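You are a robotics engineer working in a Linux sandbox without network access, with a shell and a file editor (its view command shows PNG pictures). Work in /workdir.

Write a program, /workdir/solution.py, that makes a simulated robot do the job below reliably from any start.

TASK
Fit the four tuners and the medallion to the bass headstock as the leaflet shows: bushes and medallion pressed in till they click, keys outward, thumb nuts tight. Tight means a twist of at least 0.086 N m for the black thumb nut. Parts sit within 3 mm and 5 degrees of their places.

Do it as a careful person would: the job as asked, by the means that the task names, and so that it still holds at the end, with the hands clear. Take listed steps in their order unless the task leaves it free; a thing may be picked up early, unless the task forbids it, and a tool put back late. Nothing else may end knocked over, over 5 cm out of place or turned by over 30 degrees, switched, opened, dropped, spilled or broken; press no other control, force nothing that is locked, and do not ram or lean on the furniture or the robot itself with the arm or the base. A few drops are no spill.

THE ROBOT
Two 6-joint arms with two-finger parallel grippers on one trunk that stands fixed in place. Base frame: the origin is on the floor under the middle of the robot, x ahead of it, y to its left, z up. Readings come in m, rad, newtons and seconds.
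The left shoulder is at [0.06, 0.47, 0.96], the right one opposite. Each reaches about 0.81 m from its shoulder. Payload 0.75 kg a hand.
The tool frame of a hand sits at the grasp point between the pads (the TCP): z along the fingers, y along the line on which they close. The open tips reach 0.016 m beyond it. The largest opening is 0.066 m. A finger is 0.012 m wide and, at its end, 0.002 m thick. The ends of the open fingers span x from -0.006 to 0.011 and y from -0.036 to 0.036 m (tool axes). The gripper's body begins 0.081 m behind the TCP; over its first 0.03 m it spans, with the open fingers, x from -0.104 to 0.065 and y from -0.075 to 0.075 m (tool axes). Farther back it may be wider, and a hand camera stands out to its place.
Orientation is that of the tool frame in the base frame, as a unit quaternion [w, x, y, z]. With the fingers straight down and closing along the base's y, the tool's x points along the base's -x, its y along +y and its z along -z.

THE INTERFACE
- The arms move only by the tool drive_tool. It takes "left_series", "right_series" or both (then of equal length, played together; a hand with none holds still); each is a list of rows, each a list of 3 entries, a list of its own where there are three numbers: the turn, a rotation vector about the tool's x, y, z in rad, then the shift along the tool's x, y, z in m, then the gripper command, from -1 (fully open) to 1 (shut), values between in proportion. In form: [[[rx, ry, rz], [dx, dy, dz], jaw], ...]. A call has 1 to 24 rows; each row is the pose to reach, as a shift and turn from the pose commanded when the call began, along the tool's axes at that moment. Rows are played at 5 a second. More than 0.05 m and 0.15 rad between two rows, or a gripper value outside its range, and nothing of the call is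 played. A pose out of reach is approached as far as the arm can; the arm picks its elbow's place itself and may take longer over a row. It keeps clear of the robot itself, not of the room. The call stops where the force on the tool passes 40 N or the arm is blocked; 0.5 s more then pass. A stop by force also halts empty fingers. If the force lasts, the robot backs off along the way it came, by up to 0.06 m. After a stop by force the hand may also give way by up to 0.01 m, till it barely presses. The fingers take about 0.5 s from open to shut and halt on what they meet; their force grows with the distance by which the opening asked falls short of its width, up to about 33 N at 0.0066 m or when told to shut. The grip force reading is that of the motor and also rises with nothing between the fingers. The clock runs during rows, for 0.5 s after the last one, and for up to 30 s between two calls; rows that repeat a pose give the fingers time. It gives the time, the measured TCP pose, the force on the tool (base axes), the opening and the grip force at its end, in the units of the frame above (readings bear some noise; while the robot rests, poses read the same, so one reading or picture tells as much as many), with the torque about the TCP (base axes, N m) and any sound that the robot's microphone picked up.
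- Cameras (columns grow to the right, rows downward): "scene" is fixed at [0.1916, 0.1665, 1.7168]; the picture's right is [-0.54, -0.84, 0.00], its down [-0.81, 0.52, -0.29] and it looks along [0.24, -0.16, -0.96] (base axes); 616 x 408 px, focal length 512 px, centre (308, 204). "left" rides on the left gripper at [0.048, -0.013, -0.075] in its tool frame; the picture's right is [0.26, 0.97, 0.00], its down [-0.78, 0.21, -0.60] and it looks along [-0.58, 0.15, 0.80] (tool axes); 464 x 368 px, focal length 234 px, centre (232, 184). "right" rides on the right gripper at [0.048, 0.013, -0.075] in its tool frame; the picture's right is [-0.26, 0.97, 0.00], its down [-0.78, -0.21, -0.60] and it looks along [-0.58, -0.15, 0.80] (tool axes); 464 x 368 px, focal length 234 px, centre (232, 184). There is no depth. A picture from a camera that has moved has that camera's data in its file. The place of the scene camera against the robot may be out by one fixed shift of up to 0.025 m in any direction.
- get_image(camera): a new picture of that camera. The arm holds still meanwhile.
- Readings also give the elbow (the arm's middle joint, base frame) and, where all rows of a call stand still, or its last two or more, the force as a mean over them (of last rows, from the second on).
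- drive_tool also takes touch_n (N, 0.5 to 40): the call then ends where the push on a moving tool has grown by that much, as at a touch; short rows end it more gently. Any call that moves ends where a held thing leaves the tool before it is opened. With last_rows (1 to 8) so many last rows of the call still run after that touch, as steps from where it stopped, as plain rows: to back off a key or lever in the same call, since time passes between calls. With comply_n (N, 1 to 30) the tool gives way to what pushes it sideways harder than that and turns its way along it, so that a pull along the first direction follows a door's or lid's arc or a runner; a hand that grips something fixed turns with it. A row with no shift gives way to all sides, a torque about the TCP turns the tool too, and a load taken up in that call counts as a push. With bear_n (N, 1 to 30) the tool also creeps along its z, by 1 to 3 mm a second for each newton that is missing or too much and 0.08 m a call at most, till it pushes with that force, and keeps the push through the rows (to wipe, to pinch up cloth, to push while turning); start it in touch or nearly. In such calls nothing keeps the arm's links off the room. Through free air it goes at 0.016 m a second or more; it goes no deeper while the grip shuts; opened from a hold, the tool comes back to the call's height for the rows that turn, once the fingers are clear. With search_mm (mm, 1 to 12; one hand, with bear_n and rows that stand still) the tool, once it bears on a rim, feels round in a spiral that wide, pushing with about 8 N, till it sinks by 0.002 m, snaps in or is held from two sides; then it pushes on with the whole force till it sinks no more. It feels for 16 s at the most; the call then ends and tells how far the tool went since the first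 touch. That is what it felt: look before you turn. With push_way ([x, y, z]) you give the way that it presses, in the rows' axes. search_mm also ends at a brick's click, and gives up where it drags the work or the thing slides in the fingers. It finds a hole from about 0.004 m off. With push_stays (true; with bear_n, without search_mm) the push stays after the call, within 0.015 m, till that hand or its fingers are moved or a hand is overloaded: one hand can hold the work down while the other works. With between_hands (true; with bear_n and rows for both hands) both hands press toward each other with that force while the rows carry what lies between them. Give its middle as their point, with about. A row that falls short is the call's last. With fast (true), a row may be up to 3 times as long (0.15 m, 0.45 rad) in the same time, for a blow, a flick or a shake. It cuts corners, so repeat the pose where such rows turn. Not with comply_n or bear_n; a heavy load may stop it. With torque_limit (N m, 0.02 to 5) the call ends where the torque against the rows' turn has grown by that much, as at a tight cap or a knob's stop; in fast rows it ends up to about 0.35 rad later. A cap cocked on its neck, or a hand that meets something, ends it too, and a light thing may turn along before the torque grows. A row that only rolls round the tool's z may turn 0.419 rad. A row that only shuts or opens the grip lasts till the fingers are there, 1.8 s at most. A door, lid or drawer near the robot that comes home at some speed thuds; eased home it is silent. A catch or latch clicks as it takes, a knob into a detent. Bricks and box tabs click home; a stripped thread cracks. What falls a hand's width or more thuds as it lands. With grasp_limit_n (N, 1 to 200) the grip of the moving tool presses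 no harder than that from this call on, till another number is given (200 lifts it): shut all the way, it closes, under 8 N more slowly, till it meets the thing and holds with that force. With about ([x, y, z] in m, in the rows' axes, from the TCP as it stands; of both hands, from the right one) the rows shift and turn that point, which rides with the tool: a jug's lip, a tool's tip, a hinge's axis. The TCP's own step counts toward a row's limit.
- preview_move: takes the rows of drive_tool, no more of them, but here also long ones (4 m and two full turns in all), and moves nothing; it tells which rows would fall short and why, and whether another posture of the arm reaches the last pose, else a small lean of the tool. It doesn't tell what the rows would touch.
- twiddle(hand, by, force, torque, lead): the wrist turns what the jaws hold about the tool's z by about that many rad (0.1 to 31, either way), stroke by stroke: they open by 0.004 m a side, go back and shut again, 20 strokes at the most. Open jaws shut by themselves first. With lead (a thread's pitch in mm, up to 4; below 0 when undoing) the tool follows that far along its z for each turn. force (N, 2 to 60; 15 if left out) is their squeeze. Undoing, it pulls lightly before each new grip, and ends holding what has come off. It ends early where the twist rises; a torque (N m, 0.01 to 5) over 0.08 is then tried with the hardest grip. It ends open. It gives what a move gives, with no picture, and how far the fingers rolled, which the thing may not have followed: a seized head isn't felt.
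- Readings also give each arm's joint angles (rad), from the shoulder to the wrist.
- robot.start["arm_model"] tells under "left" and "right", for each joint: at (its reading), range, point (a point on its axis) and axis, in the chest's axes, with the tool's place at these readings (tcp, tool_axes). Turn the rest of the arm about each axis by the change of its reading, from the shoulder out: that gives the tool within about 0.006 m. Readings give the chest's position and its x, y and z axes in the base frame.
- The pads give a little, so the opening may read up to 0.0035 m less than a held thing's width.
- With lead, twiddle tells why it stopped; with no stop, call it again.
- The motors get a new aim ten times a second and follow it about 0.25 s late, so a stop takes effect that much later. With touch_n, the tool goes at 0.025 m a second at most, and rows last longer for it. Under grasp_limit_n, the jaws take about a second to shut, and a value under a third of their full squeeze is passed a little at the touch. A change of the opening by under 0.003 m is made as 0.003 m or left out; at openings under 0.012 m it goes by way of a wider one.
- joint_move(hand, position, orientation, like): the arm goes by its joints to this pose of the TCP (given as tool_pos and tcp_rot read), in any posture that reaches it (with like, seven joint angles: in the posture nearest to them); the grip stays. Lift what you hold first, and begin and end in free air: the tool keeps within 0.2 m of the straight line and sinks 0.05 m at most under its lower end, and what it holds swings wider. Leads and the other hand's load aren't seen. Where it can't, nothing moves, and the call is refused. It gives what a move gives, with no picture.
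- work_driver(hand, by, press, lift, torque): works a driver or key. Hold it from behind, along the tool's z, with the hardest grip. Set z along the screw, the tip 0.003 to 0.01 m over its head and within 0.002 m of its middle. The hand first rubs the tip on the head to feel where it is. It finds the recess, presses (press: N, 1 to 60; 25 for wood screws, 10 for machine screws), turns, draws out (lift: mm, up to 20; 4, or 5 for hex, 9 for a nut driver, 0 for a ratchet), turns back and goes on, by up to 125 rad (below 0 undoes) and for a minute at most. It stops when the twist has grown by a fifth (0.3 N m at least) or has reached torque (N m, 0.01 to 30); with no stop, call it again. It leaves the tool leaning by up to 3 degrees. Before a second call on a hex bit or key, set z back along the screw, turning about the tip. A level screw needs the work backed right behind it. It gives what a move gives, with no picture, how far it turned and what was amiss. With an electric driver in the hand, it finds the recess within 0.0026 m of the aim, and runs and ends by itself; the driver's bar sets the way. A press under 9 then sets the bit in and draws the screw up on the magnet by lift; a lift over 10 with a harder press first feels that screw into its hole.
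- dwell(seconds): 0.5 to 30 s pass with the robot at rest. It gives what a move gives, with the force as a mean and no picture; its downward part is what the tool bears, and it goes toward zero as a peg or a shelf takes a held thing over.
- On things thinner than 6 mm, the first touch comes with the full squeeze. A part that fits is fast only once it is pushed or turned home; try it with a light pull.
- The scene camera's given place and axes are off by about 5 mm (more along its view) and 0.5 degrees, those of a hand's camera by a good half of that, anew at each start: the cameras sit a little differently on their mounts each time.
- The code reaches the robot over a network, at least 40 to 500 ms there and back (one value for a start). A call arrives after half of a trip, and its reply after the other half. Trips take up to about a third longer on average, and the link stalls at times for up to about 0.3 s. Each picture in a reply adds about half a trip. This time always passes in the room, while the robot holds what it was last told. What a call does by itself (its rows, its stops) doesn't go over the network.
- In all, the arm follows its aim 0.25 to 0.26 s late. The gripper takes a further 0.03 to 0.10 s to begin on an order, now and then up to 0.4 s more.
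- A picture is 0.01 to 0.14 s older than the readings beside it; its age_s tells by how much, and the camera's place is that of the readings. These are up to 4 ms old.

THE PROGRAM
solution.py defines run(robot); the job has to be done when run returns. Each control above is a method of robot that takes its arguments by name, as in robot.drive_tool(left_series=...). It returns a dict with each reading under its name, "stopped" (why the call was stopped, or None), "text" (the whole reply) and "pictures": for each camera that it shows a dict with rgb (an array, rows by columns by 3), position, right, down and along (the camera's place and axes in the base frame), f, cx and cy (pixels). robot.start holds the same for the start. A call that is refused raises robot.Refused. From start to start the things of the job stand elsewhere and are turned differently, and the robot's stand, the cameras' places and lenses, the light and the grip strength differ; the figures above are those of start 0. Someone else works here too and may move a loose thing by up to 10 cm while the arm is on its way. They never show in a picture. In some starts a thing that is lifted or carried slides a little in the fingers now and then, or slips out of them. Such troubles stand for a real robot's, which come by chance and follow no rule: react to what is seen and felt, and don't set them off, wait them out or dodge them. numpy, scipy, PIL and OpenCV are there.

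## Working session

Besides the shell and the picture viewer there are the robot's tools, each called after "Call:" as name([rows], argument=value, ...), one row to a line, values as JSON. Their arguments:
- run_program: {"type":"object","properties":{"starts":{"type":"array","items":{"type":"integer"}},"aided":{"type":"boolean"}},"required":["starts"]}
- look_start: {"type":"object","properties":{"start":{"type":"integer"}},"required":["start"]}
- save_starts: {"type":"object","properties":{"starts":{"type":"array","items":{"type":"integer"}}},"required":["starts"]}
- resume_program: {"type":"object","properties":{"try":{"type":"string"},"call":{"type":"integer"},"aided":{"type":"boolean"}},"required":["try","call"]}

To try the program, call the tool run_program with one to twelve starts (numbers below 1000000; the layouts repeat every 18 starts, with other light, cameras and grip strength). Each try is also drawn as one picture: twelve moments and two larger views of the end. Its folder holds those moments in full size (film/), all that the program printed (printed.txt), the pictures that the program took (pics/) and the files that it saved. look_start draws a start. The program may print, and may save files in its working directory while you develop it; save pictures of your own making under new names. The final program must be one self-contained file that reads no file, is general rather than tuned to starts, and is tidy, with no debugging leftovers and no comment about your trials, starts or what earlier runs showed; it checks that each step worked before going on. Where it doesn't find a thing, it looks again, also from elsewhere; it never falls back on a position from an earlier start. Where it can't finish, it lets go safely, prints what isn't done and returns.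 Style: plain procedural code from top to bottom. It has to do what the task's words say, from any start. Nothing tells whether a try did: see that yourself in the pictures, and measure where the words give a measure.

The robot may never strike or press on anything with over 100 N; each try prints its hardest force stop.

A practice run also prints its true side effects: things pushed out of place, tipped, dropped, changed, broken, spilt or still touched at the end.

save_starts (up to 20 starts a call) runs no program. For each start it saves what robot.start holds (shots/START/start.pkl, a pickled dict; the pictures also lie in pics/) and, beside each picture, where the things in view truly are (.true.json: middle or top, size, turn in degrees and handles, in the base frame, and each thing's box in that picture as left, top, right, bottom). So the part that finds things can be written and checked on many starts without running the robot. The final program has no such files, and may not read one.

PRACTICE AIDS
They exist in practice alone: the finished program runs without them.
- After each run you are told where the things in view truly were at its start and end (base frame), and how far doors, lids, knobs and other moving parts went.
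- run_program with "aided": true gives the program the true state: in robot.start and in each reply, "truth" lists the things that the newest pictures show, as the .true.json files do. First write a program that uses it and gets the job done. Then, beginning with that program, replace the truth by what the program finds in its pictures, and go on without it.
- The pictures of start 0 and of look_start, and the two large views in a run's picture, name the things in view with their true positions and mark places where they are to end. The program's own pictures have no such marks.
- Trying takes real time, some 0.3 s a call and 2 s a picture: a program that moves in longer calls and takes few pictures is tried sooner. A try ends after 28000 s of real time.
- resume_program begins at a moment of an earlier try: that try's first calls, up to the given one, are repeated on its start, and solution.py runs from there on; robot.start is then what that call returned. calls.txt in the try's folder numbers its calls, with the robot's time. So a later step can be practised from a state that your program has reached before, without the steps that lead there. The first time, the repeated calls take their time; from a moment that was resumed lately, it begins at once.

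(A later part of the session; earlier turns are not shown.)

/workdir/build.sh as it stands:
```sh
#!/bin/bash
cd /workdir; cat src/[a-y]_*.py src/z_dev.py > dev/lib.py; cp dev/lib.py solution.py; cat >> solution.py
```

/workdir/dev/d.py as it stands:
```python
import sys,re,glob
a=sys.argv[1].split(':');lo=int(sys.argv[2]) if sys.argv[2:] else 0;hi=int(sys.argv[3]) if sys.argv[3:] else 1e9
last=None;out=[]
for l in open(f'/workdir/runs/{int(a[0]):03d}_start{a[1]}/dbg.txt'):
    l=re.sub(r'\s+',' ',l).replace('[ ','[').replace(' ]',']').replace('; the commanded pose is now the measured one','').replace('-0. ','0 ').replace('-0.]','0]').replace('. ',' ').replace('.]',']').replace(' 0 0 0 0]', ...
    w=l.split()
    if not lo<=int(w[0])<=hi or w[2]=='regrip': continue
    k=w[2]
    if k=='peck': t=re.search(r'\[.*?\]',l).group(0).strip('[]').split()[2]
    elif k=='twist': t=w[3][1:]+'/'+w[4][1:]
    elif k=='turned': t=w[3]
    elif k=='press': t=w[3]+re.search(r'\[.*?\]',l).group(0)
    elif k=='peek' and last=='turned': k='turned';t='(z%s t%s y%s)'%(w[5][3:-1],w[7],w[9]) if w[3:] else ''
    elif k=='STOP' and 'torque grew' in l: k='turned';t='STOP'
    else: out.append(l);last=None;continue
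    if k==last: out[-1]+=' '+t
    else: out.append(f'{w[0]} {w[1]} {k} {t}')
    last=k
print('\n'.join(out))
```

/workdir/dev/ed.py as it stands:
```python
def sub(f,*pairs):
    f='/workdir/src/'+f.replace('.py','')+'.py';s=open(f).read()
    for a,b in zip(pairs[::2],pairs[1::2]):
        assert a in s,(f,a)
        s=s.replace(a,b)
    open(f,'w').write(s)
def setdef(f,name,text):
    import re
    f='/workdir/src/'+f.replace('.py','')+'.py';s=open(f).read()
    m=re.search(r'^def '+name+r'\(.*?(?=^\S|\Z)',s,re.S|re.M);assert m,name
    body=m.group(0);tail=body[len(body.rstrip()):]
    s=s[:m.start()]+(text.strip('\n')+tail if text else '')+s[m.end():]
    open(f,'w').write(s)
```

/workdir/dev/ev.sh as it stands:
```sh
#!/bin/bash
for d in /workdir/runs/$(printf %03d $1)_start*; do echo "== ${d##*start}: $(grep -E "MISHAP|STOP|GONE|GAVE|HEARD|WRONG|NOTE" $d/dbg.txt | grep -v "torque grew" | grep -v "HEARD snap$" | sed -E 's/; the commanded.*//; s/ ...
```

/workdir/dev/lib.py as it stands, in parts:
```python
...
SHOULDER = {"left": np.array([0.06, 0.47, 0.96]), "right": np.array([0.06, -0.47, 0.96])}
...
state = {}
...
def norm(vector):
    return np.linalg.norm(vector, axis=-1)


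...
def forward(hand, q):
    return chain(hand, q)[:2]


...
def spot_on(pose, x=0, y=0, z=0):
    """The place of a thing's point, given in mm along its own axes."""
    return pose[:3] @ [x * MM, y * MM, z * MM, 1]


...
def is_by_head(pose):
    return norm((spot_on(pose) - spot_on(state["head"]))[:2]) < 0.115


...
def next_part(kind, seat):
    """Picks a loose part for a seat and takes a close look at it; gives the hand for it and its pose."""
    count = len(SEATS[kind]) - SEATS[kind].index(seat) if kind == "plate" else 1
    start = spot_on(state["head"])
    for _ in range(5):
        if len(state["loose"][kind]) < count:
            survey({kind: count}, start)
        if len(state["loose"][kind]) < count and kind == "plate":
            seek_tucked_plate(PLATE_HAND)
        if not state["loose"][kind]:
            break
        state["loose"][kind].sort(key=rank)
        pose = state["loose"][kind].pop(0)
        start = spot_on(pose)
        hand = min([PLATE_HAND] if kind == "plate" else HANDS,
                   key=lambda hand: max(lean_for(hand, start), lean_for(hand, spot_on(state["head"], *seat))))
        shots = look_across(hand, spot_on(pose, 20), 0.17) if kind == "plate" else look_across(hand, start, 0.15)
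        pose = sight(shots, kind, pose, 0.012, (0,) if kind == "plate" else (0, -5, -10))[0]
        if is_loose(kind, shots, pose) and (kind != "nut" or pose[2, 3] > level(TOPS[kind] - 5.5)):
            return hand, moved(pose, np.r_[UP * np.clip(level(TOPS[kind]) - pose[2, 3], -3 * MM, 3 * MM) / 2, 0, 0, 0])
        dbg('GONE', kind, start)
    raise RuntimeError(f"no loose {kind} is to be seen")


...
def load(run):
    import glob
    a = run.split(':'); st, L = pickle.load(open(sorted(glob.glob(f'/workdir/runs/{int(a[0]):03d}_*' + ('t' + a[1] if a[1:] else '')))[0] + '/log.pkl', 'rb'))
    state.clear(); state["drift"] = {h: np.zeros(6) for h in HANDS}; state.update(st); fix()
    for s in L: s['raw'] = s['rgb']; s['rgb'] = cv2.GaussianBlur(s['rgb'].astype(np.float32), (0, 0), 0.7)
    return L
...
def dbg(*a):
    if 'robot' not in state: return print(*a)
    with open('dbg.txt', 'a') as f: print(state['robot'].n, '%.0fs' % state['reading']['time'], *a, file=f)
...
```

Call:
run_program(starts=[143,144,145,146,147,148,149,150,151,152,153,154])

```text
start 143: the program ran to its end; ended at 2386 s after 1418 calls; force stops 1, the hardest at 40 N; side effects: none; picture: runs/077_start143/film.png
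truly, at the start (base frame, m): tuner plate middle [0.469, 0.221, 0.746], turned -76.0 degrees; geared string post middle [0.441, -0.069, 0.769], turned -90.0 degrees; tuner plate middle [0.468, 0.348, 0.746], turned -73.0 degrees; geared string post middle [0.441, -0.123, 0.769], turned -90.0 degrees; tuner plate middle [0.581, 0.216, 0.746], turned -95.0 degrees; geared string post middle [0.441, -0.177, 0.769], turned -90.0 degrees; tuner plate middle [0.704, 0.24, 0.746], turned -69.0 degrees; geared string post middle [0.441, -0.231, 0.769], turned -90.0 degrees; brass bush middle [0.365, 0.165, 0.757], turned -96.0 degrees; black thumb nut middle [0.361, -0.07, 0.766], turned -90.0 degrees; brass bush middle [0.361, 0.13, 0.757], turned -90.0 degrees; black thumb nut middle [0.361, -0.12, 0.766], turned -90.0 degrees; brass bush middle [0.361, 0.08, 0.757], turned -90.0 degrees; black thumb nut middle [0.361, -0.17, 0.766], turned -90.0 degrees; brass bush middle [0.361, 0.03, 0.757], turned -90.0 degrees; black thumb nut middle [0.361, -0.22, 0.766], turned -90.0 degrees
truly, at the end (base frame, m): tuner plate middle [0.578, 0.018, 0.79], turned 90.0 degrees; geared string post middle [0.512, 0.108, 0.772], turned -81.0 degrees; tuner plate middle [0.578, 0.087, 0.79], turned 90.0 degrees; tuner plate middle [0.487, 0.109, 0.79], turned -90.0 degrees; geared string post middle [0.512, 0.038, 0.772], turned -81.0 degrees; tuner plate middle [0.488, 0.038, 0.79], turned -90.0 degrees; geared string post middle [0.554, 0.018, 0.772], turned -78.0 degrees; black thumb nut middle [0.512, 0.085, 0.796], turned -73.0 degrees; black thumb nut middle [0.554, 0.041, 0.796], turned -92.0 degrees; brass bush middle [0.554, 0.018, 0.78], turned -75.0 degrees; black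 thumb nut middle [0.512, 0.015, 0.796], turned -80.0 degrees; red jumper middle [0.461, 0.484, 0.748], turned -78.0 degrees; black wound coil middle [0.527, 0.478, 0.746], turned -94.0 degrees; cream wound coil middle [0.587, 0.478, 0.746], turned -87.0 degrees; tuner leaflet middle [0.722, -0.061, 0.873], turned -89.0 degrees
All parts are at their seats.

start 144: the program ran to its end; ended at 2122 s after 1480 calls; force stops 0; side effects: none; picture: runs/077_start144/film.png
truly, at the start (base frame, m): tuner plate middle [0.455, 0.162, 0.746], turned -78.0 degrees; geared string post middle [0.441, -0.069, 0.769], turned -90.0 degrees; tuner plate middle [0.424, 0.283, 0.746], turned -104.0 degrees; geared string post middle [0.441, -0.123, 0.769], turned -90.0 degrees; tuner plate middle [0.573, 0.181, 0.746], turned -75.0 degrees; geared string post middle [0.441, -0.177, 0.769], turned -90.0 degrees; tuner plate middle [0.565, 0.317, 0.746], turned -90.0 degrees; geared string post middle [0.441, -0.231, 0.769], turned -90.0 degrees; brass bush middle [0.361, 0.18, 0.757], turned -90.0 degrees; black thumb nut middle [0.361, -0.07, 0.766], turned -90.0 degrees; brass bush middle [0.371, 0.114, 0.757], turned -92.0 degrees; black thumb nut middle [0.361, -0.12, 0.766], turned -90.0 degrees; brass bush middle [0.35, 0.067, 0.757], turned -94.0 degrees; black thumb nut middle [0.361, -0.17, 0.766], turned -90.0 degrees; brass bush middle [0.361, 0.03, 0.757], turned -90.0 degrees; black thumb nut middle [0.361, -0.22, 0.766], turned -90.0 degrees
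truly, at the end (base frame, m): tuner plate middle [0.578, 0.018, 0.79], turned 90.0 degrees; geared string post middle [0.512, 0.108, 0.772], turned -62.0 degrees; tuner plate middle [0.578, 0.088, 0.79], turned 90.0 degrees; geared string post middle [0.554, 0.088, 0.772], turned -68.0 degrees; tuner plate middle [0.487, 0.039, 0.79], turned -90.0 degrees; geared string post middle [0.512, 0.038, 0.772], turned -78.0 degrees; tuner plate middle [0.487, 0.108, 0.79], turned -90.0 degrees; geared string post middle [0.554, 0.018, 0.772], turned -81.0 degrees; black thumb nut middle [0.554, 0.111, 0.796], turned -87.0 degrees; black thumb nut middle [0.512, 0.085, 0.796], turned -77.0 degrees; black thumb nut middle [0.554, 0.041, 0.796], turned -86.0 degrees; brass bush middle [0.554, 0.018, 0.78], turned -75.0 degrees; black thumb nut middle [0.512, 0.015, 0.796], turned -95.0 degrees; round blue medallion middle [0.533, -0.024, 0.783], turned -101.0 degrees; black wound coil middle [0.527, 0.478, 0.746], turned -94.0 degrees; cream wound coil middle [0.587, 0.478, 0.746], turned -87.0 degrees
All parts are at their seats.

start 145: the program ran to its end; ended at 2451 s after 1479 calls; force stops 0; side effects: none; picture: runs/077_start145/film.png
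truly, at the start (base frame, m): tuner plate middle [0.461, 0.142, 0.746], turned -88.0 degrees; geared string post middle [0.441, -0.069, 0.769], turned -90.0 degrees; tuner plate middle [0.433, 0.295, 0.746], turned -68.0 degrees; geared string post middle [0.441, -0.123, 0.769], turned -90.0 degrees; tuner plate middle [0.568, 0.176, 0.746], turned -80.0 degrees; geared string post middle [0.441, -0.177, 0.769], turned -90.0 degrees; tuner plate middle [0.571, 0.329, 0.746], turned -76.0 degrees; geared string post middle [0.441, -0.231, 0.769], turned -90.0 degrees; brass bush middle [0.361, 0.18, 0.757], turned -91.0 degrees; black thumb nut middle [0.361, -0.07, 0.766], turned -90.0 degrees; brass bush middle [0.361, 0.13, 0.757], turned -90.0 degrees; black thumb nut middle [0.361, -0.12, 0.766], turned -90.0 degrees; brass bush middle [0.35, 0.097, 0.757], turned -88.0 degrees; black thumb nut middle [0.361, -0.17, 0.766], turned -90.0 degrees; brass bush middle [0.361, 0.03, 0.757], turned -90.0 degrees; black thumb nut middle [0.361, -0.22, 0.766], turned -90.0 degrees
truly, at the end (base frame, m): tuner plate middle [0.578, 0.017, 0.79], turned 90.0 degrees; geared string post middle [0.512, 0.108, 0.772], turned -74.0 degrees; tuner plate middle [0.578, 0.088, 0.79], turned 90.0 degrees; geared string post middle [0.554, 0.088, 0.772], turned -77.0 degrees; tuner plate middle [0.488, 0.039, 0.79], turned -90.0 degrees; geared string post middle [0.512, 0.038, 0.772], turned -78.0 degrees; tuner plate middle [0.487, 0.109, 0.79], turned -90.0 degrees; geared string post middle [0.554, 0.018, 0.772], turned -77.0 degrees; black thumb nut middle [0.554, 0.111, 0.796], turned -52.0 degrees; black thumb nut middle [0.512, 0.085, 0.796], turned -64.0 degrees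; black thumb nut middle [0.554, 0.041, 0.796], turned -65.0 degrees; brass bush middle [0.554, 0.018, 0.78], turned -79.0 degrees; black thumb nut middle [0.512, 0.015, 0.796], turned -109.0 degrees; round blue medallion middle [0.533, -0.024, 0.783], turned -102.0 degrees; red jumper middle [0.461, 0.484, 0.748], turned -78.0 degrees; steel pole piece middle [0.371, 0.513, 0.755], turned -90.0 degrees
All parts are at their seats.

start 146: the program ran to its end; ended at 2346 s after 1376 calls; force stops 0; side effects: none; picture: runs/077_start146/film.png
truly, at the start (base frame, m): tuner plate middle [0.46, 0.117, 0.746], turned -120.0 degrees; geared string post middle [0.441, -0.069, 0.769], turned -90.0 degrees; tuner plate middle [0.452, 0.282, 0.746], turned -59.0 degrees; geared string post middle [0.441, -0.123, 0.769], turned -90.0 degrees; tuner plate middle [0.574, 0.204, 0.746], turned -88.0 degrees; geared string post middle [0.441, -0.177, 0.769], turned -90.0 degrees; tuner plate middle [0.614, 0.335, 0.746], turned -62.0 degrees; geared string post middle [0.441, -0.231, 0.769], turned -90.0 degrees; brass bush middle [0.361, 0.18, 0.757], turned -90.0 degrees; black thumb nut middle [0.361, -0.07, 0.766], turned -90.0 degrees; brass bush middle [0.354, 0.115, 0.757], turned -93.0 degrees; black thumb nut middle [0.361, -0.12, 0.766], turned -90.0 degrees; brass bush middle [0.361, 0.08, 0.757], turned -90.0 degrees; black thumb nut middle [0.361, -0.17, 0.766], turned -90.0 degrees; brass bush middle [0.361, 0.03, 0.757], turned -90.0 degrees; black thumb nut middle [0.361, -0.22, 0.766], turned -90.0 degrees
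truly, at the end (base frame, m): tuner plate middle [0.578, 0.018, 0.79], turned 90.0 degrees; geared string post middle [0.512, 0.108, 0.772], turned -75.0 degrees; tuner plate middle [0.579, 0.087, 0.79], turned 90.0 degrees; geared string post middle [0.554, 0.088, 0.772], turned -65.0 degrees; tuner plate middle [0.488, 0.038, 0.79], turned -90.0 degrees; geared string post middle [0.512, 0.038, 0.772], turned -81.0 degrees; tuner plate middle [0.488, 0.109, 0.79], turned -90.0 degrees; geared string post middle [0.554, 0.018, 0.772], turned -82.0 degrees; black thumb nut middle [0.554, 0.111, 0.796], turned -78.0 degrees; black thumb nut middle [0.512, 0.085, 0.796], turned -62.0 degrees; black thumb nut middle [0.554, 0.041, 0.796], turned -64.0 degrees; brass bush middle [0.554, 0.018, 0.78], turned -76.0 degrees; black thumb nut middle [0.512, 0.015, 0.796], turned -89.0 degrees; red jumper middle [0.461, 0.484, 0.748], turned -78.0 degrees; black wound coil middle [0.527, 0.478, 0.746], turned -94.0 degrees; cream wound coil middle [0.587, 0.478, 0.746], turned -87.0 degrees
All parts are at their seats.

start 147: the program ran to its end; ended at 2760 s after 1478 calls; force stops 0; side effects: none; picture: runs/077_start147/film.png
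truly, at the start (base frame, m): tuner plate middle [0.456, 0.178, 0.746], turned -79.0 degrees; geared string post middle [0.441, -0.069, 0.769], turned -90.0 degrees; tuner plate middle [0.464, 0.287, 0.746], turned -81.0 degrees; geared string post middle [0.441, -0.123, 0.769], turned -90.0 degrees; tuner plate middle [0.58, 0.207, 0.746], turned -89.0 degrees; geared string post middle [0.441, -0.177, 0.769], turned -90.0 degrees; tuner plate middle [0.685, 0.312, 0.746], turned -72.0 degrees; geared string post middle [0.441, -0.231, 0.769], turned -90.0 degrees; brass bush middle [0.354, 0.195, 0.757], turned -90.0 degrees; black thumb nut middle [0.361, -0.07, 0.766], turned -90.0 degrees; brass bush middle [0.358, 0.155, 0.757], turned -105.0 degrees; black thumb nut middle [0.361, -0.12, 0.766], turned -90.0 degrees; brass bush middle [0.363, 0.112, 0.757], turned -89.0 degrees; black thumb nut middle [0.361, -0.17, 0.766], turned -90.0 degrees; brass bush middle [0.355, 0.048, 0.757], turned -86.0 degrees; black thumb nut middle [0.361, -0.22, 0.766], turned -90.0 degrees
truly, at the end (base frame, m): tuner plate middle [0.578, 0.017, 0.79], turned 89.0 degrees; geared string post middle [0.512, 0.108, 0.772], turned -73.0 degrees; tuner plate middle [0.578, 0.087, 0.79], turned 90.0 degrees; geared string post middle [0.554, 0.088, 0.772], turned -69.0 degrees; tuner plate middle [0.488, 0.109, 0.79], turned -90.0 degrees; geared string post middle [0.512, 0.038, 0.772], turned -79.0 degrees; tuner plate middle [0.488, 0.039, 0.79], turned -90.0 degrees; geared string post middle [0.554, 0.018, 0.772], turned -86.0 degrees; black thumb nut middle [0.554, 0.111, 0.796], turned -72.0 degrees; black thumb nut middle [0.512, 0.085, 0.796], turned -60.0 degrees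; black thumb nut middle [0.554, 0.041, 0.796], turned -97.0 degrees; brass bush middle [0.554, 0.018, 0.78], turned -70.0 degrees; black thumb nut middle [0.512, 0.015, 0.796], turned -85.0 degrees; black wound coil middle [0.527, 0.478, 0.746], turned -94.0 degrees; cream wound coil middle [0.587, 0.478, 0.746], turned -87.0 degrees
All parts are at their seats.

start 148: the program ran to its end; ended at 2222 s after 1424 calls; force stops 1, the hardest at 40 N; side effects: none; picture: runs/077_start148/film.png
truly, at the start (base frame, m): tuner plate middle [0.46, 0.17, 0.746], turned -61.0 degrees; geared string post middle [0.441, -0.069, 0.769], turned -90.0 degrees; tuner plate middle [0.473, 0.305, 0.746], turned -94.0 degrees; geared string post middle [0.441, -0.123, 0.769], turned -90.0 degrees; tuner plate middle [0.576, 0.202, 0.746], turned -76.0 degrees; geared string post middle [0.441, -0.177, 0.769], turned -90.0 degrees; tuner plate middle [0.614, 0.349, 0.746], turned -57.0 degrees; geared string post middle [0.441, -0.231, 0.769], turned -90.0 degrees; brass bush middle [0.349, 0.189, 0.757], turned -89.0 degrees; black thumb nut middle [0.361, -0.07, 0.766], turned -90.0 degrees; brass bush middle [0.361, 0.13, 0.757], turned -90.0 degrees; black thumb nut middle [0.361, -0.12, 0.766], turned -90.0 degrees; brass bush middle [0.365, 0.096, 0.757], turned -93.0 degrees; black thumb nut middle [0.361, -0.17, 0.766], turned -90.0 degrees; brass bush middle [0.361, 0.03, 0.757], turned -90.0 degrees; black thumb nut middle [0.361, -0.22, 0.766], turned -90.0 degrees
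truly, at the end (base frame, m): tuner plate middle [0.578, 0.018, 0.79], turned 89.0 degrees; geared string post middle [0.512, 0.108, 0.772], turned -73.0 degrees; tuner plate middle [0.579, 0.087, 0.79], turned 90.0 degrees; geared string post middle [0.554, 0.088, 0.772], turned -67.0 degrees; tuner plate middle [0.488, 0.039, 0.79], turned -90.0 degrees; geared string post middle [0.512, 0.038, 0.772], turned -79.0 degrees; tuner plate middle [0.487, 0.109, 0.79], turned -89.0 degrees; geared string post middle [0.554, 0.018, 0.772], turned -77.0 degrees; black thumb nut middle [0.554, 0.111, 0.796], turned -60.0 degrees; black thumb nut middle [0.512, 0.085, 0.796], turned -63.0 degrees; black thumb nut middle [0.554, 0.041, 0.796], turned -63.0 degrees; brass bush middle [0.554, 0.018, 0.78], turned -76.0 degrees; black thumb nut middle [0.512, 0.015, 0.796], turned -92.0 degrees; red jumper middle [0.461, 0.484, 0.748], turned -78.0 degrees; black wound coil middle [0.527, 0.478, 0.746], turned -94.0 degrees; cream wound coil middle [0.587, 0.478, 0.746], turned -87.0 degrees
All parts are at their seats.

start 149: the program ran to its end; ended at 2381 s after 1410 calls; force stops 0; side effects: none; picture: runs/077_start149/film.png
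truly, at the start (base frame, m): tuner plate middle [0.449, 0.16, 0.746], turned -105.0 degrees; geared string post middle [0.441, -0.069, 0.769], turned -90.0 degrees; tuner plate middle [0.372, 0.328, 0.746], turned -75.0 degrees; geared string post middle [0.441, -0.123, 0.769], turned -90.0 degrees; tuner plate middle [0.568, 0.216, 0.746], turned -83.0 degrees; geared string post middle [0.441, -0.177, 0.769], turned -90.0 degrees; tuner plate middle [0.503, 0.332, 0.746], turned -78.0 degrees; geared string post middle [0.441, -0.231, 0.769], turned -90.0 degrees; brass bush middle [0.361, 0.18, 0.757], turned -90.0 degrees; black thumb nut middle [0.361, -0.07, 0.766], turned -90.0 degrees; brass bush middle [0.361, 0.13, 0.757], turned -90.0 degrees; black thumb nut middle [0.361, -0.12, 0.766], turned -90.0 degrees; brass bush middle [0.361, 0.08, 0.757], turned -90.0 degrees; black thumb nut middle [0.361, -0.17, 0.766], turned -90.0 degrees; brass bush middle [0.361, 0.03, 0.757], turned -90.0 degrees; black thumb nut middle [0.361, -0.22, 0.766], turned -90.0 degrees
truly, at the end (base frame, m): tuner plate middle [0.578, 0.018, 0.79], turned 90.0 degrees; geared string post middle [0.512, 0.108, 0.772], turned -66.0 degrees; tuner plate middle [0.578, 0.087, 0.79], turned 90.0 degrees; tuner plate middle [0.488, 0.038, 0.79], turned -90.0 degrees; geared string post middle [0.512, 0.038, 0.772], turned -82.0 degrees; tuner plate middle [0.488, 0.109, 0.79], turned -90.0 degrees; geared string post middle [0.554, 0.018, 0.772], turned -77.0 degrees; black thumb nut middle [0.512, 0.085, 0.796], turned -64.0 degrees; black thumb nut middle [0.554, 0.041, 0.796], turned -96.0 degrees; brass bush middle [0.554, 0.018, 0.78], turned -82.0 degrees; black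 thumb nut middle [0.512, 0.015, 0.796], turned -94.0 degrees; round blue medallion middle [0.533, -0.024, 0.783], turned -103.0 degrees; red jumper middle [0.461, 0.484, 0.748], turned -78.0 degrees; black wound coil middle [0.527, 0.478, 0.746], turned -94.0 degrees; cream wound coil middle [0.587, 0.478, 0.746], turned -87.0 degrees
All parts are at their seats.

start 150: the program ran to its end; ended at 3757 s after 2011 calls; force stops 0; side effects: none; picture: runs/077_start150/film.png
truly, at the start (base frame, m): tuner plate middle [0.462, 0.142, 0.746], turned -95.0 degrees; geared string post middle [0.441, -0.069, 0.769], turned -90.0 degrees; tuner plate middle [0.449, 0.309, 0.746], turned -96.0 degrees; geared string post middle [0.441, -0.123, 0.769], turned -90.0 degrees; tuner plate middle [0.578, 0.178, 0.746], turned -77.0 degrees; geared string post middle [0.441, -0.177, 0.769], turned -90.0 degrees; tuner plate middle [0.561, 0.315, 0.746], turned -62.0 degrees; geared string post middle [0.441, -0.231, 0.769], turned -90.0 degrees; brass bush middle [0.352, 0.163, 0.757], turned -88.0 degrees; black thumb nut middle [0.361, -0.07, 0.766], turned -90.0 degrees; brass bush middle [0.362, 0.129, 0.757], turned -84.0 degrees; black thumb nut middle [0.361, -0.12, 0.766], turned -90.0 degrees; brass bush middle [0.361, 0.08, 0.757], turned -90.0 degrees; black thumb nut middle [0.361, -0.17, 0.766], turned -90.0 degrees; brass bush middle [0.361, 0.03, 0.757], turned -90.0 degrees; black thumb nut middle [0.361, -0.22, 0.766], turned -90.0 degrees
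truly, at the end (base frame, m): tuner plate middle [0.462, 0.141, 0.765], turned -40.0 degrees; geared string post middle [0.441, -0.069, 0.769], turned -90.0 degrees; tuner plate middle [0.578, 0.087, 0.79], turned 90.0 degrees; geared string post middle [0.441, -0.123, 0.769], turned -90.0 degrees; tuner plate middle [0.488, 0.109, 0.79], turned -90.0 degrees; geared string post middle [0.441, -0.177, 0.769], turned -90.0 degrees; tuner plate middle [0.578, 0.018, 0.79], turned 90.0 degrees; geared string post middle [0.441, -0.231, 0.769], turned -90.0 degrees; brass bush middle [0.512, 0.108, 0.78], turned -72.0 degrees; black thumb nut middle [0.361, -0.071, 0.766], turned -83.0 degrees; brass bush middle [0.554, 0.088, 0.78], turned -67.0 degrees; black thumb nut middle [0.361, -0.12, 0.766], turned -90.0 degrees; brass bush middle [0.512, 0.038, 0.78], turned -81.0 degrees; black thumb nut middle [0.361, -0.17, 0.766], turned -90.0 degrees; black thumb nut middle [0.361, -0.22, 0.766], turned -90.0 degrees; round blue medallion middle [0.361, -0.02, 0.757], turned -90.0 degrees
Trouble with a plate: stopped in row 5 (left hand): the held thing left the tool; the commanded pose is now the measured one
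Trouble with a plate: the plate has been moved
Trouble with a plate: no loose plate is to be seen
Trouble with a plate: no loose plate is to be seen
Trouble with a plate: no loose plate is to be seen
Trouble with a plate: no loose plate is to be seen
Trouble with a plate: no loose plate is to be seen
Trouble with a plate: no loose plate is to be seen
Trouble with a plate: no loose plate is to be seen
Trouble with a plate: no loose plate is to be seen
Trouble with a plate: no loose plate is to be seen
Trouble with a plate: no loose plate is to be seen
Trouble with a plate: no loose plate is to be seen
Trouble with a plate: no loose plate is to be seen
Trouble with a plate: no loose plate is to be seen
Trouble with a plate: no loose plate is to be seen
Stopped: a plate could not be fitted. Not fitted: plate, nut, nut, nut, nut, post, post, post, post, medallion.

start 151: the program ran to its end; ended at 2539 s after 1411 calls; force stops 0; side effects: none; picture: runs/077_start151/film.png
truly, at the start (base frame, m): tuner plate middle [0.465, 0.181, 0.746], turned -120.0 degrees; geared string post middle [0.441, -0.069, 0.769], turned -90.0 degrees; tuner plate middle [0.447, 0.325, 0.746], turned -121.0 degrees; geared string post middle [0.441, -0.123, 0.769], turned -90.0 degrees; tuner plate middle [0.573, 0.219, 0.746], turned -92.0 degrees; geared string post middle [0.441, -0.177, 0.769], turned -90.0 degrees; tuner plate middle [0.607, 0.351, 0.746], turned -84.0 degrees; geared string post middle [0.441, -0.231, 0.769], turned -90.0 degrees; brass bush middle [0.352, 0.193, 0.757], turned -78.0 degrees; black thumb nut middle [0.361, -0.07, 0.766], turned -90.0 degrees; brass bush middle [0.368, 0.143, 0.757], turned -92.0 degrees; black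 thumb nut middle [0.361, -0.12, 0.766], turned -90.0 degrees; brass bush middle [0.361, 0.08, 0.757], turned -90.0 degrees; black thumb nut middle [0.361, -0.17, 0.766], turned -90.0 degrees; brass bush middle [0.361, 0.03, 0.757], turned -90.0 degrees; black thumb nut middle [0.361, -0.22, 0.766], turned -90.0 degrees
truly, at the end (base frame, m): tuner plate middle [0.578, 0.018, 0.79], turned 90.0 degrees; geared string post middle [0.512, 0.108, 0.772], turned -78.0 degrees; tuner plate middle [0.578, 0.087, 0.79], turned 90.0 degrees; geared string post middle [0.554, 0.088, 0.772], turned -68.0 degrees; tuner plate middle [0.488, 0.039, 0.79], turned -90.0 degrees; geared string post middle [0.512, 0.038, 0.772], turned -74.0 degrees; tuner plate middle [0.488, 0.108, 0.79], turned -90.0 degrees; geared string post middle [0.554, 0.018, 0.772], turned -87.0 degrees; black thumb nut middle [0.554, 0.111, 0.796], turned 139.0 degrees; black thumb nut middle [0.512, 0.085, 0.796], turned -76.0 degrees; black thumb nut middle [0.554, 0.041, 0.796], turned -81.0 degrees; brass bush middle [0.554, 0.018, 0.78], turned -76.0 degrees; black thumb nut middle [0.512, 0.015, 0.796], turned -94.0 degrees; round blue medallion middle [0.533, -0.024, 0.783], turned -101.0 degrees; black wound coil middle [0.527, 0.478, 0.746], turned -94.0 degrees; cream wound coil middle [0.587, 0.478, 0.746], turned -87.0 degrees
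All parts are at their seats.

start 152: the program ran to its end; ended at 2185 s after 1493 calls; force stops 0; side effects: none; picture: runs/077_start152/film.png
truly, at the start (base frame, m): tuner plate middle [0.454, 0.121, 0.746], turned -86.0 degrees; geared string post middle [0.441, -0.069, 0.769], turned -90.0 degrees; tuner plate middle [0.47, 0.325, 0.746], turned -85.0 degrees; geared string post middle [0.441, -0.123, 0.769], turned -90.0 degrees; tuner plate middle [0.569, 0.184, 0.746], turned -78.0 degrees; geared string post middle [0.441, -0.177, 0.769], turned -90.0 degrees; tuner plate middle [0.58, 0.338, 0.746], turned -94.0 degrees; geared string post middle [0.441, -0.231, 0.769], turned -90.0 degrees; brass bush middle [0.361, 0.18, 0.757], turned -90.0 degrees; black thumb nut middle [0.361, -0.07, 0.766], turned -90.0 degrees; brass bush middle [0.36, 0.115, 0.757], turned -75.0 degrees; black thumb nut middle [0.361, -0.12, 0.766], turned -90.0 degrees; brass bush middle [0.361, 0.08, 0.757], turned -90.0 degrees; black thumb nut middle [0.361, -0.17, 0.766], turned -90.0 degrees; brass bush middle [0.355, 0.015, 0.757], turned -95.0 degrees; black thumb nut middle [0.361, -0.22, 0.766], turned -90.0 degrees
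truly, at the end (base frame, m): tuner plate middle [0.578, 0.017, 0.79], turned 88.0 degrees; geared string post middle [0.512, 0.108, 0.772], turned -68.0 degrees; tuner plate middle [0.578, 0.087, 0.79], turned 90.0 degrees; geared string post middle [0.554, 0.088, 0.772], turned -70.0 degrees; tuner plate middle [0.488, 0.038, 0.79], turned -90.0 degrees; geared string post middle [0.512, 0.038, 0.772], turned -76.0 degrees; tuner plate middle [0.488, 0.108, 0.79], turned -90.0 degrees; geared string post middle [0.554, 0.018, 0.772], turned -79.0 degrees; black thumb nut middle [0.554, 0.111, 0.796], turned -53.0 degrees; black thumb nut middle [0.512, 0.085, 0.796], turned -61.0 degrees; black thumb nut middle [0.554, 0.041, 0.796], turned -65.0 degrees; brass bush middle [0.554, 0.018, 0.78], turned -80.0 degrees; black thumb nut middle [0.512, 0.015, 0.796], turned -82.0 degrees; black wound coil middle [0.527, 0.478, 0.746], turned -94.0 degrees; cream wound coil middle [0.587, 0.478, 0.746], turned -87.0 degrees
Trouble with a plate: the plate has been moved
All parts are at their seats.

start 153: the program ran to its end; ended at 2578 s after 1435 calls; force stops 0; side effects: none; picture: runs/077_start153/film.png
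truly, at the start (base frame, m): tuner plate middle [0.446, 0.147, 0.746], turned -73.0 degrees; geared string post middle [0.441, -0.069, 0.769], turned -90.0 degrees; tuner plate middle [0.445, 0.299, 0.746], turned -90.0 degrees; geared string post middle [0.441, -0.123, 0.769], turned -90.0 degrees; tuner plate middle [0.558, 0.193, 0.746], turned -93.0 degrees; geared string post middle [0.441, -0.177, 0.769], turned -90.0 degrees; tuner plate middle [0.581, 0.335, 0.746], turned -101.0 degrees; geared string post middle [0.441, -0.231, 0.769], turned -90.0 degrees; brass bush middle [0.361, 0.18, 0.757], turned -90.0 degrees; black thumb nut middle [0.361, -0.07, 0.766], turned -90.0 degrees; brass bush middle [0.361, 0.13, 0.757], turned -90.0 degrees; black thumb nut middle [0.361, -0.12, 0.766], turned -90.0 degrees; brass bush middle [0.361, 0.08, 0.757], turned -90.0 degrees; black thumb nut middle [0.361, -0.17, 0.766], turned -90.0 degrees; brass bush middle [0.361, 0.03, 0.757], turned -90.0 degrees; black thumb nut middle [0.361, -0.22, 0.766], turned -90.0 degrees
truly, at the end (base frame, m): tuner plate middle [0.578, 0.018, 0.79], turned 90.0 degrees; geared string post middle [0.512, 0.108, 0.772], turned -74.0 degrees; tuner plate middle [0.579, 0.087, 0.79], turned 91.0 degrees; geared string post middle [0.554, 0.088, 0.772], turned -77.0 degrees; tuner plate middle [0.488, 0.038, 0.79], turned -90.0 degrees; geared string post middle [0.512, 0.038, 0.772], turned -76.0 degrees; tuner plate middle [0.487, 0.109, 0.79], turned -90.0 degrees; geared string post middle [0.554, 0.018, 0.772], turned -80.0 degrees; black thumb nut middle [0.554, 0.111, 0.796], turned -59.0 degrees; black thumb nut middle [0.512, 0.085, 0.796], turned -79.0 degrees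; black thumb nut middle [0.554, 0.041, 0.796], turned -62.0 degrees; brass bush middle [0.554, 0.018, 0.78], turned -78.0 degrees; black thumb nut middle [0.512, 0.015, 0.796], turned -99.0 degrees; round blue medallion middle [0.533, -0.024, 0.783], turned -103.0 degrees
All parts are at their seats.

start 154: the program ran to its end; ended at 2410 s after 1445 calls; force stops 0; side effects: none; picture: runs/077_start154/film.png
truly, at the start (base frame, m): tuner plate middle [0.452, 0.125, 0.746], turned -86.0 degrees; geared string post middle [0.441, -0.069, 0.769], turned -90.0 degrees; tuner plate middle [0.443, 0.311, 0.746], turned -107.0 degrees; geared string post middle [0.441, -0.123, 0.769], turned -90.0 degrees; tuner plate middle [0.557, 0.202, 0.746], turned -80.0 degrees; geared string post middle [0.441, -0.177, 0.769], turned -90.0 degrees; tuner plate middle [0.583, 0.346, 0.746], turned -77.0 degrees; geared string post middle [0.441, -0.231, 0.769], turned -90.0 degrees; brass bush middle [0.361, 0.18, 0.757], turned -90.0 degrees; black thumb nut middle [0.361, -0.07, 0.766], turned -90.0 degrees; brass bush middle [0.361, 0.129, 0.757], turned -86.0 degrees; black thumb nut middle [0.361, -0.12, 0.766], turned -90.0 degrees; brass bush middle [0.361, 0.08, 0.757], turned -90.0 degrees; black thumb nut middle [0.361, -0.17, 0.766], turned -90.0 degrees; brass bush middle [0.354, 0.045, 0.757], turned -94.0 degrees; black thumb nut middle [0.361, -0.22, 0.766], turned -90.0 degrees
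truly, at the end (base frame, m): tuner plate middle [0.578, 0.017, 0.79], turned 89.0 degrees; geared string post middle [0.512, 0.108, 0.772], turned -78.0 degrees; tuner plate middle [0.578, 0.088, 0.79], turned 90.0 degrees; geared string post middle [0.554, 0.088, 0.772], turned -72.0 degrees; tuner plate middle [0.487, 0.039, 0.79], turned -90.0 degrees; geared string post middle [0.512, 0.038, 0.772], turned -84.0 degrees; tuner plate middle [0.488, 0.109, 0.79], turned -90.0 degrees; geared string post middle [0.554, 0.018, 0.772], turned -80.0 degrees; black thumb nut middle [0.554, 0.111, 0.796], turned -55.0 degrees; black thumb nut middle [0.512, 0.085, 0.796], turned -63.0 degrees; black thumb nut middle [0.554, 0.041, 0.796], turned -79.0 degrees; brass bush middle [0.554, 0.018, 0.78], turned -81.0 degrees; black thumb nut middle [0.512, 0.015, 0.796], turned -83.0 degrees; round blue medallion middle [0.533, -0.024, 0.783], turned -104.0 degrees; black wound coil middle [0.527, 0.478, 0.746], turned -94.0 degrees; cream wound coil middle [0.587, 0.478, 0.746], turned -87.0 degrees
All parts are at their seats.
```

```bash
cd /workdir && export PYTHONPATH=.:$PYTHONPATH && dev/ev.sh 77 6 | cut -c1-260; python dev/d.py 77:150 | grep -n -B12 -A14 "left the tool" | grep -vE "sight" | cut -c1-170 | head -30
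```

```text
== 143: 340 STOP row 2 (left): 40 N |
== 144: 1399 HEARD pop|
== 145: 957 STOP row 16 (left): left the tool|974 STOP row 18 (left): left the tool|1148 STOP row 17 (left): left the tool|
== 146: 
== 147: 
== 148: 319 STOP row 2 (left): 40 N |
== 149: 207 NOTE tilted [ 0.56 -4.25 -1.38]|
== 150: 255 NOTE tilted [-1.94 2.95 -0.91]|437 STOP row 5 (left): left the tool|487 MISHAP the plate has been moved|931 MISHAP no loose plate is to be seen|1014 MISHAP no loose plate is to be seen|1097 MISHAP no loose plate is to be seen|
== 151: 
== 152: 516 MISHAP the plate has been moved|989 STOP row 18 (left): left the tool|
== 153: 
== 154: 
135-394 467s at [0.1 -0.5 0.6] F [8 1 0] gap 0.0338
136-396 468s hold [-0.2 0] 0.84 tilt 0.0 gap 0.0166
137-397 470s held [0.7 -0.7 38.8] F [1 0 -1] gap 0.0166
138-400 474s hold [-0.1 0.1 0 0 0 0.4] 0.85 tilt 0.7 gap 0.0166
139-401 476s peck 8 4.3 0.7 -1.3
140-406 482s CHECKPOINT plate
141-418 506s SURVEY {'plate': [[48, 262], [-62, 243], [68, 120], [-47, 76]]}
143-425 514s FETCH plate [-60.4 242.6 -41.9 0 0 174.5] -0.26
145-431 526s at [0.4 -0.9 0.6] F [1 1 0] gap 0.0196
146-434 528s hold [0 1.4 -1.1 1.8 -0.4 0.1] 0.96 tilt 1.9 gap 0.0076
147:437 532s STOP stopped in row 5 (left hand): the held thing left the tool
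148:437 532s MISHAP stopped in row 5 (left hand): the held thing left the tool
149-445 541s head [0.3 0.3] 0.78
151-445 541s placed 0.36
152-457 570s SURVEY {'plate': [[49, 261], [-51, 253], [68, 119], [-47, 76]]}
154-464 578s FETCH plate [-46.6 76 -41.9 0 0 175.2] 0.22
155-464 578s restage 7.78 [-51.5 90.9 -41.9 0 0 -138.9]
157-471 592s at [-0.2 -0.2 -0.3] F [-3 0 -1] gap 0.0207
158-474 594s hold [2.3 1.1 2.4 4.7 1.5 -0.5] 0.46 tilt 4.7 gap 0.0037
159-479 604s peck 9.3 8.1 8.2
161-487 613s MISHAP the plate has been moved
162-495 623s head [0.4 0.4] 0.81
```

```bash
cd /workdir && cat src/h_plate.py
```

```text
# ---------------------------------------------------------------- the plates

EYE = (0, STUD_OFFSET, -1.8)
STUD_TOP = (0, STUD_OFFSET, STUD_HEIGHT - 1.8)


def plate_grip(along, heading, lean, side=0.0):
    """The tool's pose on a plate, with the fingertips either side of the worm or its shaft."""
    tip_over = rot([side, 0, 0])
    axes = tip_over @ attitude(heading, lean, np.pi)
    return pose_at((WORM + tip_over @ [along - 2 * np.cos(heading), 0, -4.5]) * MM - axes @ HEEL, axes)


def strain(hand, pose):
    """How near a pose of the tool comes to the arm's limits, or the hand's body to the headstock: over 0 is too near."""
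    q = inverse(hand, spot_on(pose), pose[:3, :3])
    stretch = norm(wrist_of(hand, spot_on(pose), pose[:3, :3]))
    x, y, z = spot_on(np.linalg.inv(state["head"]) @ pose, *HUMP / MM) / MM
    return max((stretch - 0.58) * 6, abs(q[5]) - 2.8, abs(q[3]) - 2.2, 0.3 - q[4], q[4] - 1.95,
               min(x + 100, 115 - y, 24 - z) / 50)


def risk(hand, pose):
    """The strain of a pose in which to take a plate, or how like it is to one in which that has failed."""
    likeness = [0.2 - 3 * sum(norm(spot_on(pose - failed, *point / MM)) for point in (HEEL, HUMP))
                for failed in state["failed grasps"]]
    return max([strain(hand, pose)] + likeness)


def grasp_plate(hand, pose, grip):
    """Takes hold of a plate and raises it a little; gives its pose in the tool frame."""
    goal = pose @ grip
    state["failed grasps"].append(goal)
    travel(hand, HEEL, spot_on(goal, *HEEL / MM) + UP * 0.022, goal[:3, :3], gap=0.02)
    pose, score = sight([take(hand)], "plate", pose, 0.008)
    if score < 0.4:
        raise RuntimeError("the plate has been moved")
    goal = pose @ grip
    place = spot_on(goal, *HEEL / MM)
    slide(hand, HEEL, place + UP * MM, goal[:3, :3], 0.008)
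    if where(hand, HEEL)[2] > place[2] + 0.009:
        raise RuntimeError("something is in the hand's way")
    settle(hand, HEEL, place, 1 * MM, 0.6 * MM)
    show('at', hand, HEEL, place)
    shut(hand)
    held = np.linalg.inv(tool_pose(hand)) @ pose
    slide(hand, HEEL, where(hand, HEEL) + UP * 0.007)
    held = check_hold(hand, take(hand), "plate", held)
    state["failed grasps"].pop()
    return held


def beside_head(place):
    """How far a place lies outside the headstock's outline, and the way out from there."""
    outline = posed(HEAD_OUTLINE, state["head"])
    point, inward = outline[norm((outline[:, 0] - place)[:, :2]).argmin(), :2]
    return (point - place) @ inward, -inward


def is_tucked(pose):
    """Whether the headstock overhangs a plate or leaves the fingers no room at its shaft."""
    return min(beside_head(spot_on(pose, *point))[0] for point in ((0, 10), (26, 14), (26, -47))) < 2 * MM


def pull_out(hand, pose):
    """Draws a plate out from under the headstock by its key."""
    key = spot_on(pose, *KEY_MIDDLE[:2], 2.5)
    room, outward = beside_head(key)
    key -= outward * min(room + 5 * MM, 0)
    axes = attitude(np.arctan2(-outward[1], -outward[0]), 33 * DEG, np.pi)
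    pull = (outward + pose[:3, 0]) * 0.03
    dbg('NOTE pull', P6(pose, state["head"]), room, pull)
    travel(hand, HEEL, key - axes[:, 2] * 0.05, axes, gap=0.048)
    slide(hand, HEEL, key + UP * MM, axes, 0.008)
    settle(hand, HEEL, key, 1.5 * MM, 0.7 * MM)
    if set_gap(hand, 0, grasp_limit_n=12) > 0.02:
        slide(hand, HEEL, key + pull + UP * MM, axes, 0.008)
        pose = moved(pose, np.r_[pull, 0, 0, 0])
    set_gap(hand, 0.048)
    rise(hand)
    state["loose"]["plate"].append(pose)


def seek_tucked_plate(hand):
    """Looks under the headstock's edge for a plate's key, and draws that plate out."""
    finds = []
    for x, y in ((-55, -10), (-55, 55), (-30, 95), (25, 95)):
        target = spot_on(state["head"], x, y, TOPS["plate"] + KEY_MIDDLE[2])
        shot = look_at(hand, target, 0.19, 45 * DEG)
        for key in sweep([shot], KEY, target, 0.05, ALL_TURNS, 3):
            key = refine([shot], KEY, key)
            pose = key @ pose_at(-KEY_MIDDLE * MM)
            dbg('key', P6(key, state["head"]), round(match([shot], posed(KEY, key)), 2), is_tucked(pose))
            if is_tucked(pose):
                finds.append((match([shot], posed(KEY, key)), pose))
    score, pose = max(finds, key=lambda find: find[0], default=(0, None))
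    if score > 0.66:
        pull_out(hand, pose)


def restage(hand, pose, final_grip):
    """Lays a plate down where one has lain, turned so that it can be taken with final_grip."""
    grips = [(lean * 3 + abs(side) * 6, plate_grip(26, heading, lean, side)) for heading in (0, np.pi)
             for lean in np.arange(0, 41, 10) * DEG for side in np.arange(-16, 17, 8) * DEG]
    plans = []
    for spot in state["free spots"]:
        room = min([norm(spot - spot_on(other, 20)) - 0.09 for other in state["loose"]["plate"]]
                   + [norm((spot - spot_on(state["head"]))[:2]) - 0.15, 0])
        for turn in np.arange(0, 360, 10) * DEG:
            stage = pose_at(spot - rot_z(turn) @ [0.02, 0, 0], rot_z(turn))
            for awkwardness, grip in grips * bool(strain(hand, stage @ final_grip) < 0.3):
                worst = max(risk(hand, pose @ grip), strain(hand, stage @ grip), risk(hand, stage @ final_grip))
                rolls = [inverse(hand, spot_on(goal), goal[:3, :3])[5] for goal in (pose @ grip, stage @ grip)]
                cost = max(worst, -0.1) * 20 + abs(rolls[0] - rolls[1]) * 0.3 + awkwardness - room * 200
                plans.append((cost, grip, stage))
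    _, grip, stage = min(plans, key=lambda plan: plan[0])
    dbg('restage', round(_, 2), P6(stage, state["head"]))
    held = grasp_plate(hand, pose, grip)
    if norm(spot_on(np.linalg.inv(state["head"]) @ pose)[:2]) < 0.13:
        slide(hand, HEEL, where(hand, HEEL) + pose[:3, 0] * 0.025)
    goal = stage @ np.linalg.inv(held)
    travel(hand, spot_on(held), spot_on(stage) + UP * 3 * MM, goal[:3, :3])
    feel_down(hand, spot_on(held), spot_on(stage), -1 * MM, 2)
    set_gap(hand, 0.02)
    slide(hand, HEEL, where(hand, HEEL) + UP * 0.025)
    return stage


def final_plate_grip(hand, seat):
    sense = np.sign(seat[0])
    grips = [plate_grip(0, np.pi * (sense < 0), lean * DEG, -sense * max(lean - 30, 0) * DEG) for lean in range(18, 42)]
    return next((grip for grip in grips if strain(hand, seat_pose(seat, state["head"]) @ grip) < -0.02), grips[-1])


def lay_plate(hand, seat, held):
    """Threads a held plate onto its stud, lowers it round its bush and lets go."""
    goal = seat_pose(seat, state["head"])
    for attempt in range(6):
        travel(hand, spot_on(held, *EYE), spot_on(goal, *STUD_TOP) + UP * (3 if attempt else 6) * MM,
               (goal @ np.linalg.inv(held))[:3, :3])
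        shot = take(hand)
        held, goal = check_hold(hand, shot, "plate", held), seat_pose(seat, head_in(shot, seat))
        if attempt and feel_down(hand, spot_on(held, *EYE), spot_on(goal, *STUD_TOP), 3.5 * MM, 20) > 2.5 * MM:
            break
    else:
        raise RuntimeError("the plate does not go onto its stud")
    held = check_hold(hand, take(hand), "plate", held)
    feel_down(hand, spot_on(held, z=-1.8), spot_on(goal, z=2), 3 * MM, 7,
              turn=lambda: wrap(turn_of(goal) - turn_of(tool_pose(hand) @ held)))
    peek(hand, 'plate', spot_on(goal, 23))
    set_gap(hand, 0.015)
    rise(hand)


def put_plate(kind, seat):
    hand, pose = next_part(kind, seat)
    if is_tucked(pose):
        pull_out(hand, pose)
        return
    grip = final_plate_grip(hand, seat)
    state["free spots"].append(spot_on(pose, 20))
    dbg('FETCH plate', P6(pose, state["head"]), round(strain(hand, pose @ grip), 2))
    if risk(hand, pose @ grip) > 0 or is_by_head(pose):
        pose = restage(hand, pose, grip)
    lay_plate(hand, seat, grasp_plate(hand, pose, grip))
```

```bash
cd /workdir/dev && cat > /tmp/e.py <<'E'
from ed import *
setdef('f_skill','rank','''
def room_at(spot):
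    """How far a spot is from the nearest loose plate."""
    return min((norm(spot - spot_on(plate, 20)) for plate in state["loose"]["plate"]), default=np.inf)


def rank(pose):
    """Sorts the parts, near ones first; one by the headstock goes as soon as there is a free spot to turn it on."""
    can_turn = any(room_at(spot) > 0.075 for spot in state["free spots"])
    return is_by_head(pose) != can_turn, norm(spot_on(pose) - SHOULDER["left"])
''')
sub('f_skill','''        state["loose"][kind].sort(key=rank)
        pose = state["loose"][kind].pop(0)
''','''        pose, *state["loose"][kind] = sorted(state["loose"][kind], key=rank)
''')
sub('h_plate','''        room = min([norm(spot - spot_on(other, 20)) - 0.09 for other in state["loose"]["plate"]]
                   + [norm((spot - spot_on(state["head"]))[:2]) - 0.15, 0])
''','''        room = min(room_at(spot) - 0.09, norm((spot - spot_on(state["head"]))[:2]) - 0.15, 0)
''')
E
PYTHONPATH=.:$PYTHONPATH python /tmp/e.py && cd .. && ./build.sh < /dev/null && cd dev && cat > /tmp/t.py <<'E'
from lib import *
import pickle,re
for run,n in [('046_start18',1207),('048_start26',1312),('048_start27',1309),('068_start121',1534),('068_start121',1587),('068_start124',1101),('063_start42',928),('073_start132',1061),('075_start103',456),('068_start120',501),('068_start121',540),('068_start125',519),('077_start150',437)]:
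    M=pickle.load(open(f'/workdir/runs/{run}/moves.pkl','rb'))
    m=[m for m in M if n-3<=m['n']<=n+3 and abs(m['n']-n)<=2]
    k=min(range(len(M)),key=lambda i:abs(M[i]['n']-n)+0.1*(M[i]['n']>n)); m=M[k]
    L=[l.split() for l in open(f'/workdir/runs/{run}/dbg.txt')]
    nxt=[' '.join(w[2:])[:70] for w in L if n<int(w[0])<n+70 and w[2] in('FETCH','GONE','SURVEY')][:3]
    print(run,m['n'],n,'rose %.0f mm'%((forward(m['hand'],m['q'])[0]-forward(m['hand'],m['q0'])[0])[2]*1e3),'rows',m['rows'],nxt)
E
PYTHONPATH=.:$PYTHONPATH python /tmp/t.py | cut -c1-230
```

```text
046_start18 1207 1207 rose 31 mm rows 12 ["SURVEY {'post': [[-91, -240], [-89, -295]]}", 'FETCH post right lean 32']
048_start26 1312 1312 rose 39 mm rows 12 ["SURVEY {'post': [[-92, -294]]}", 'FETCH post right lean 37']
048_start27 1309 1309 rose 51 mm rows 12 ["SURVEY {'post': [[-91, -294], [-91, -239]]}", 'FETCH post right lean 31']
068_start121 1534 1534 rose 33 mm rows 12 ["SURVEY {'post': [[-91, -295]]}", 'FETCH post right lean 35']
068_start121 1587 1587 rose 42 mm rows 12 ["SURVEY {'post': [[-91, -295]]}", 'FETCH post right lean 35']
068_start124 1101 1101 rose 47 mm rows 12 ["SURVEY {'post': [[-92, -240], [-92, -186], [-91, -294], [-92, -132]]}", 'FETCH post left lean 26']
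063_start42 928 928 rose 62 mm rows 11 []
073_start132 1061 1061 rose 60 mm rows 10 ["SURVEY {'nut': [[-181, -249]]}", 'FETCH nut right lean 27']
075_start103 456 456 rose 26 mm rows 6 []
068_start120 501 501 rose 73 mm rows 6 ["SURVEY {'plate': [[35, 210]]}", 'FETCH plate [ 35.8 210.6 -42.2 -0. 0. -142.1] -0.51', 'FETCH nut left lean 18']
068_start121 540 540 rose 62 mm rows 6 ["SURVEY {'plate': [[-30, 140], [188, 224]]}", 'FETCH plate [-30. 140.4 -42.1 0. 0. 174.7] -0.25']
068_start125 519 519 rose 71 mm rows 6 ["SURVEY {'plate': [[-52, 191]]}", 'FETCH plate [ -51.1 190.3 -41.9 -0. 0. -125.7] -0.56', 'FETCH nut left lean 18']
077_start150 437 437 rose 77 mm rows 6 ["SURVEY {'plate': [[49, 261], [-51, 253], [68, 119], [-47, 76]]}", 'FETCH plate [-46.6 76. -41.9 -0. -0. 175.2] 0.22']
```

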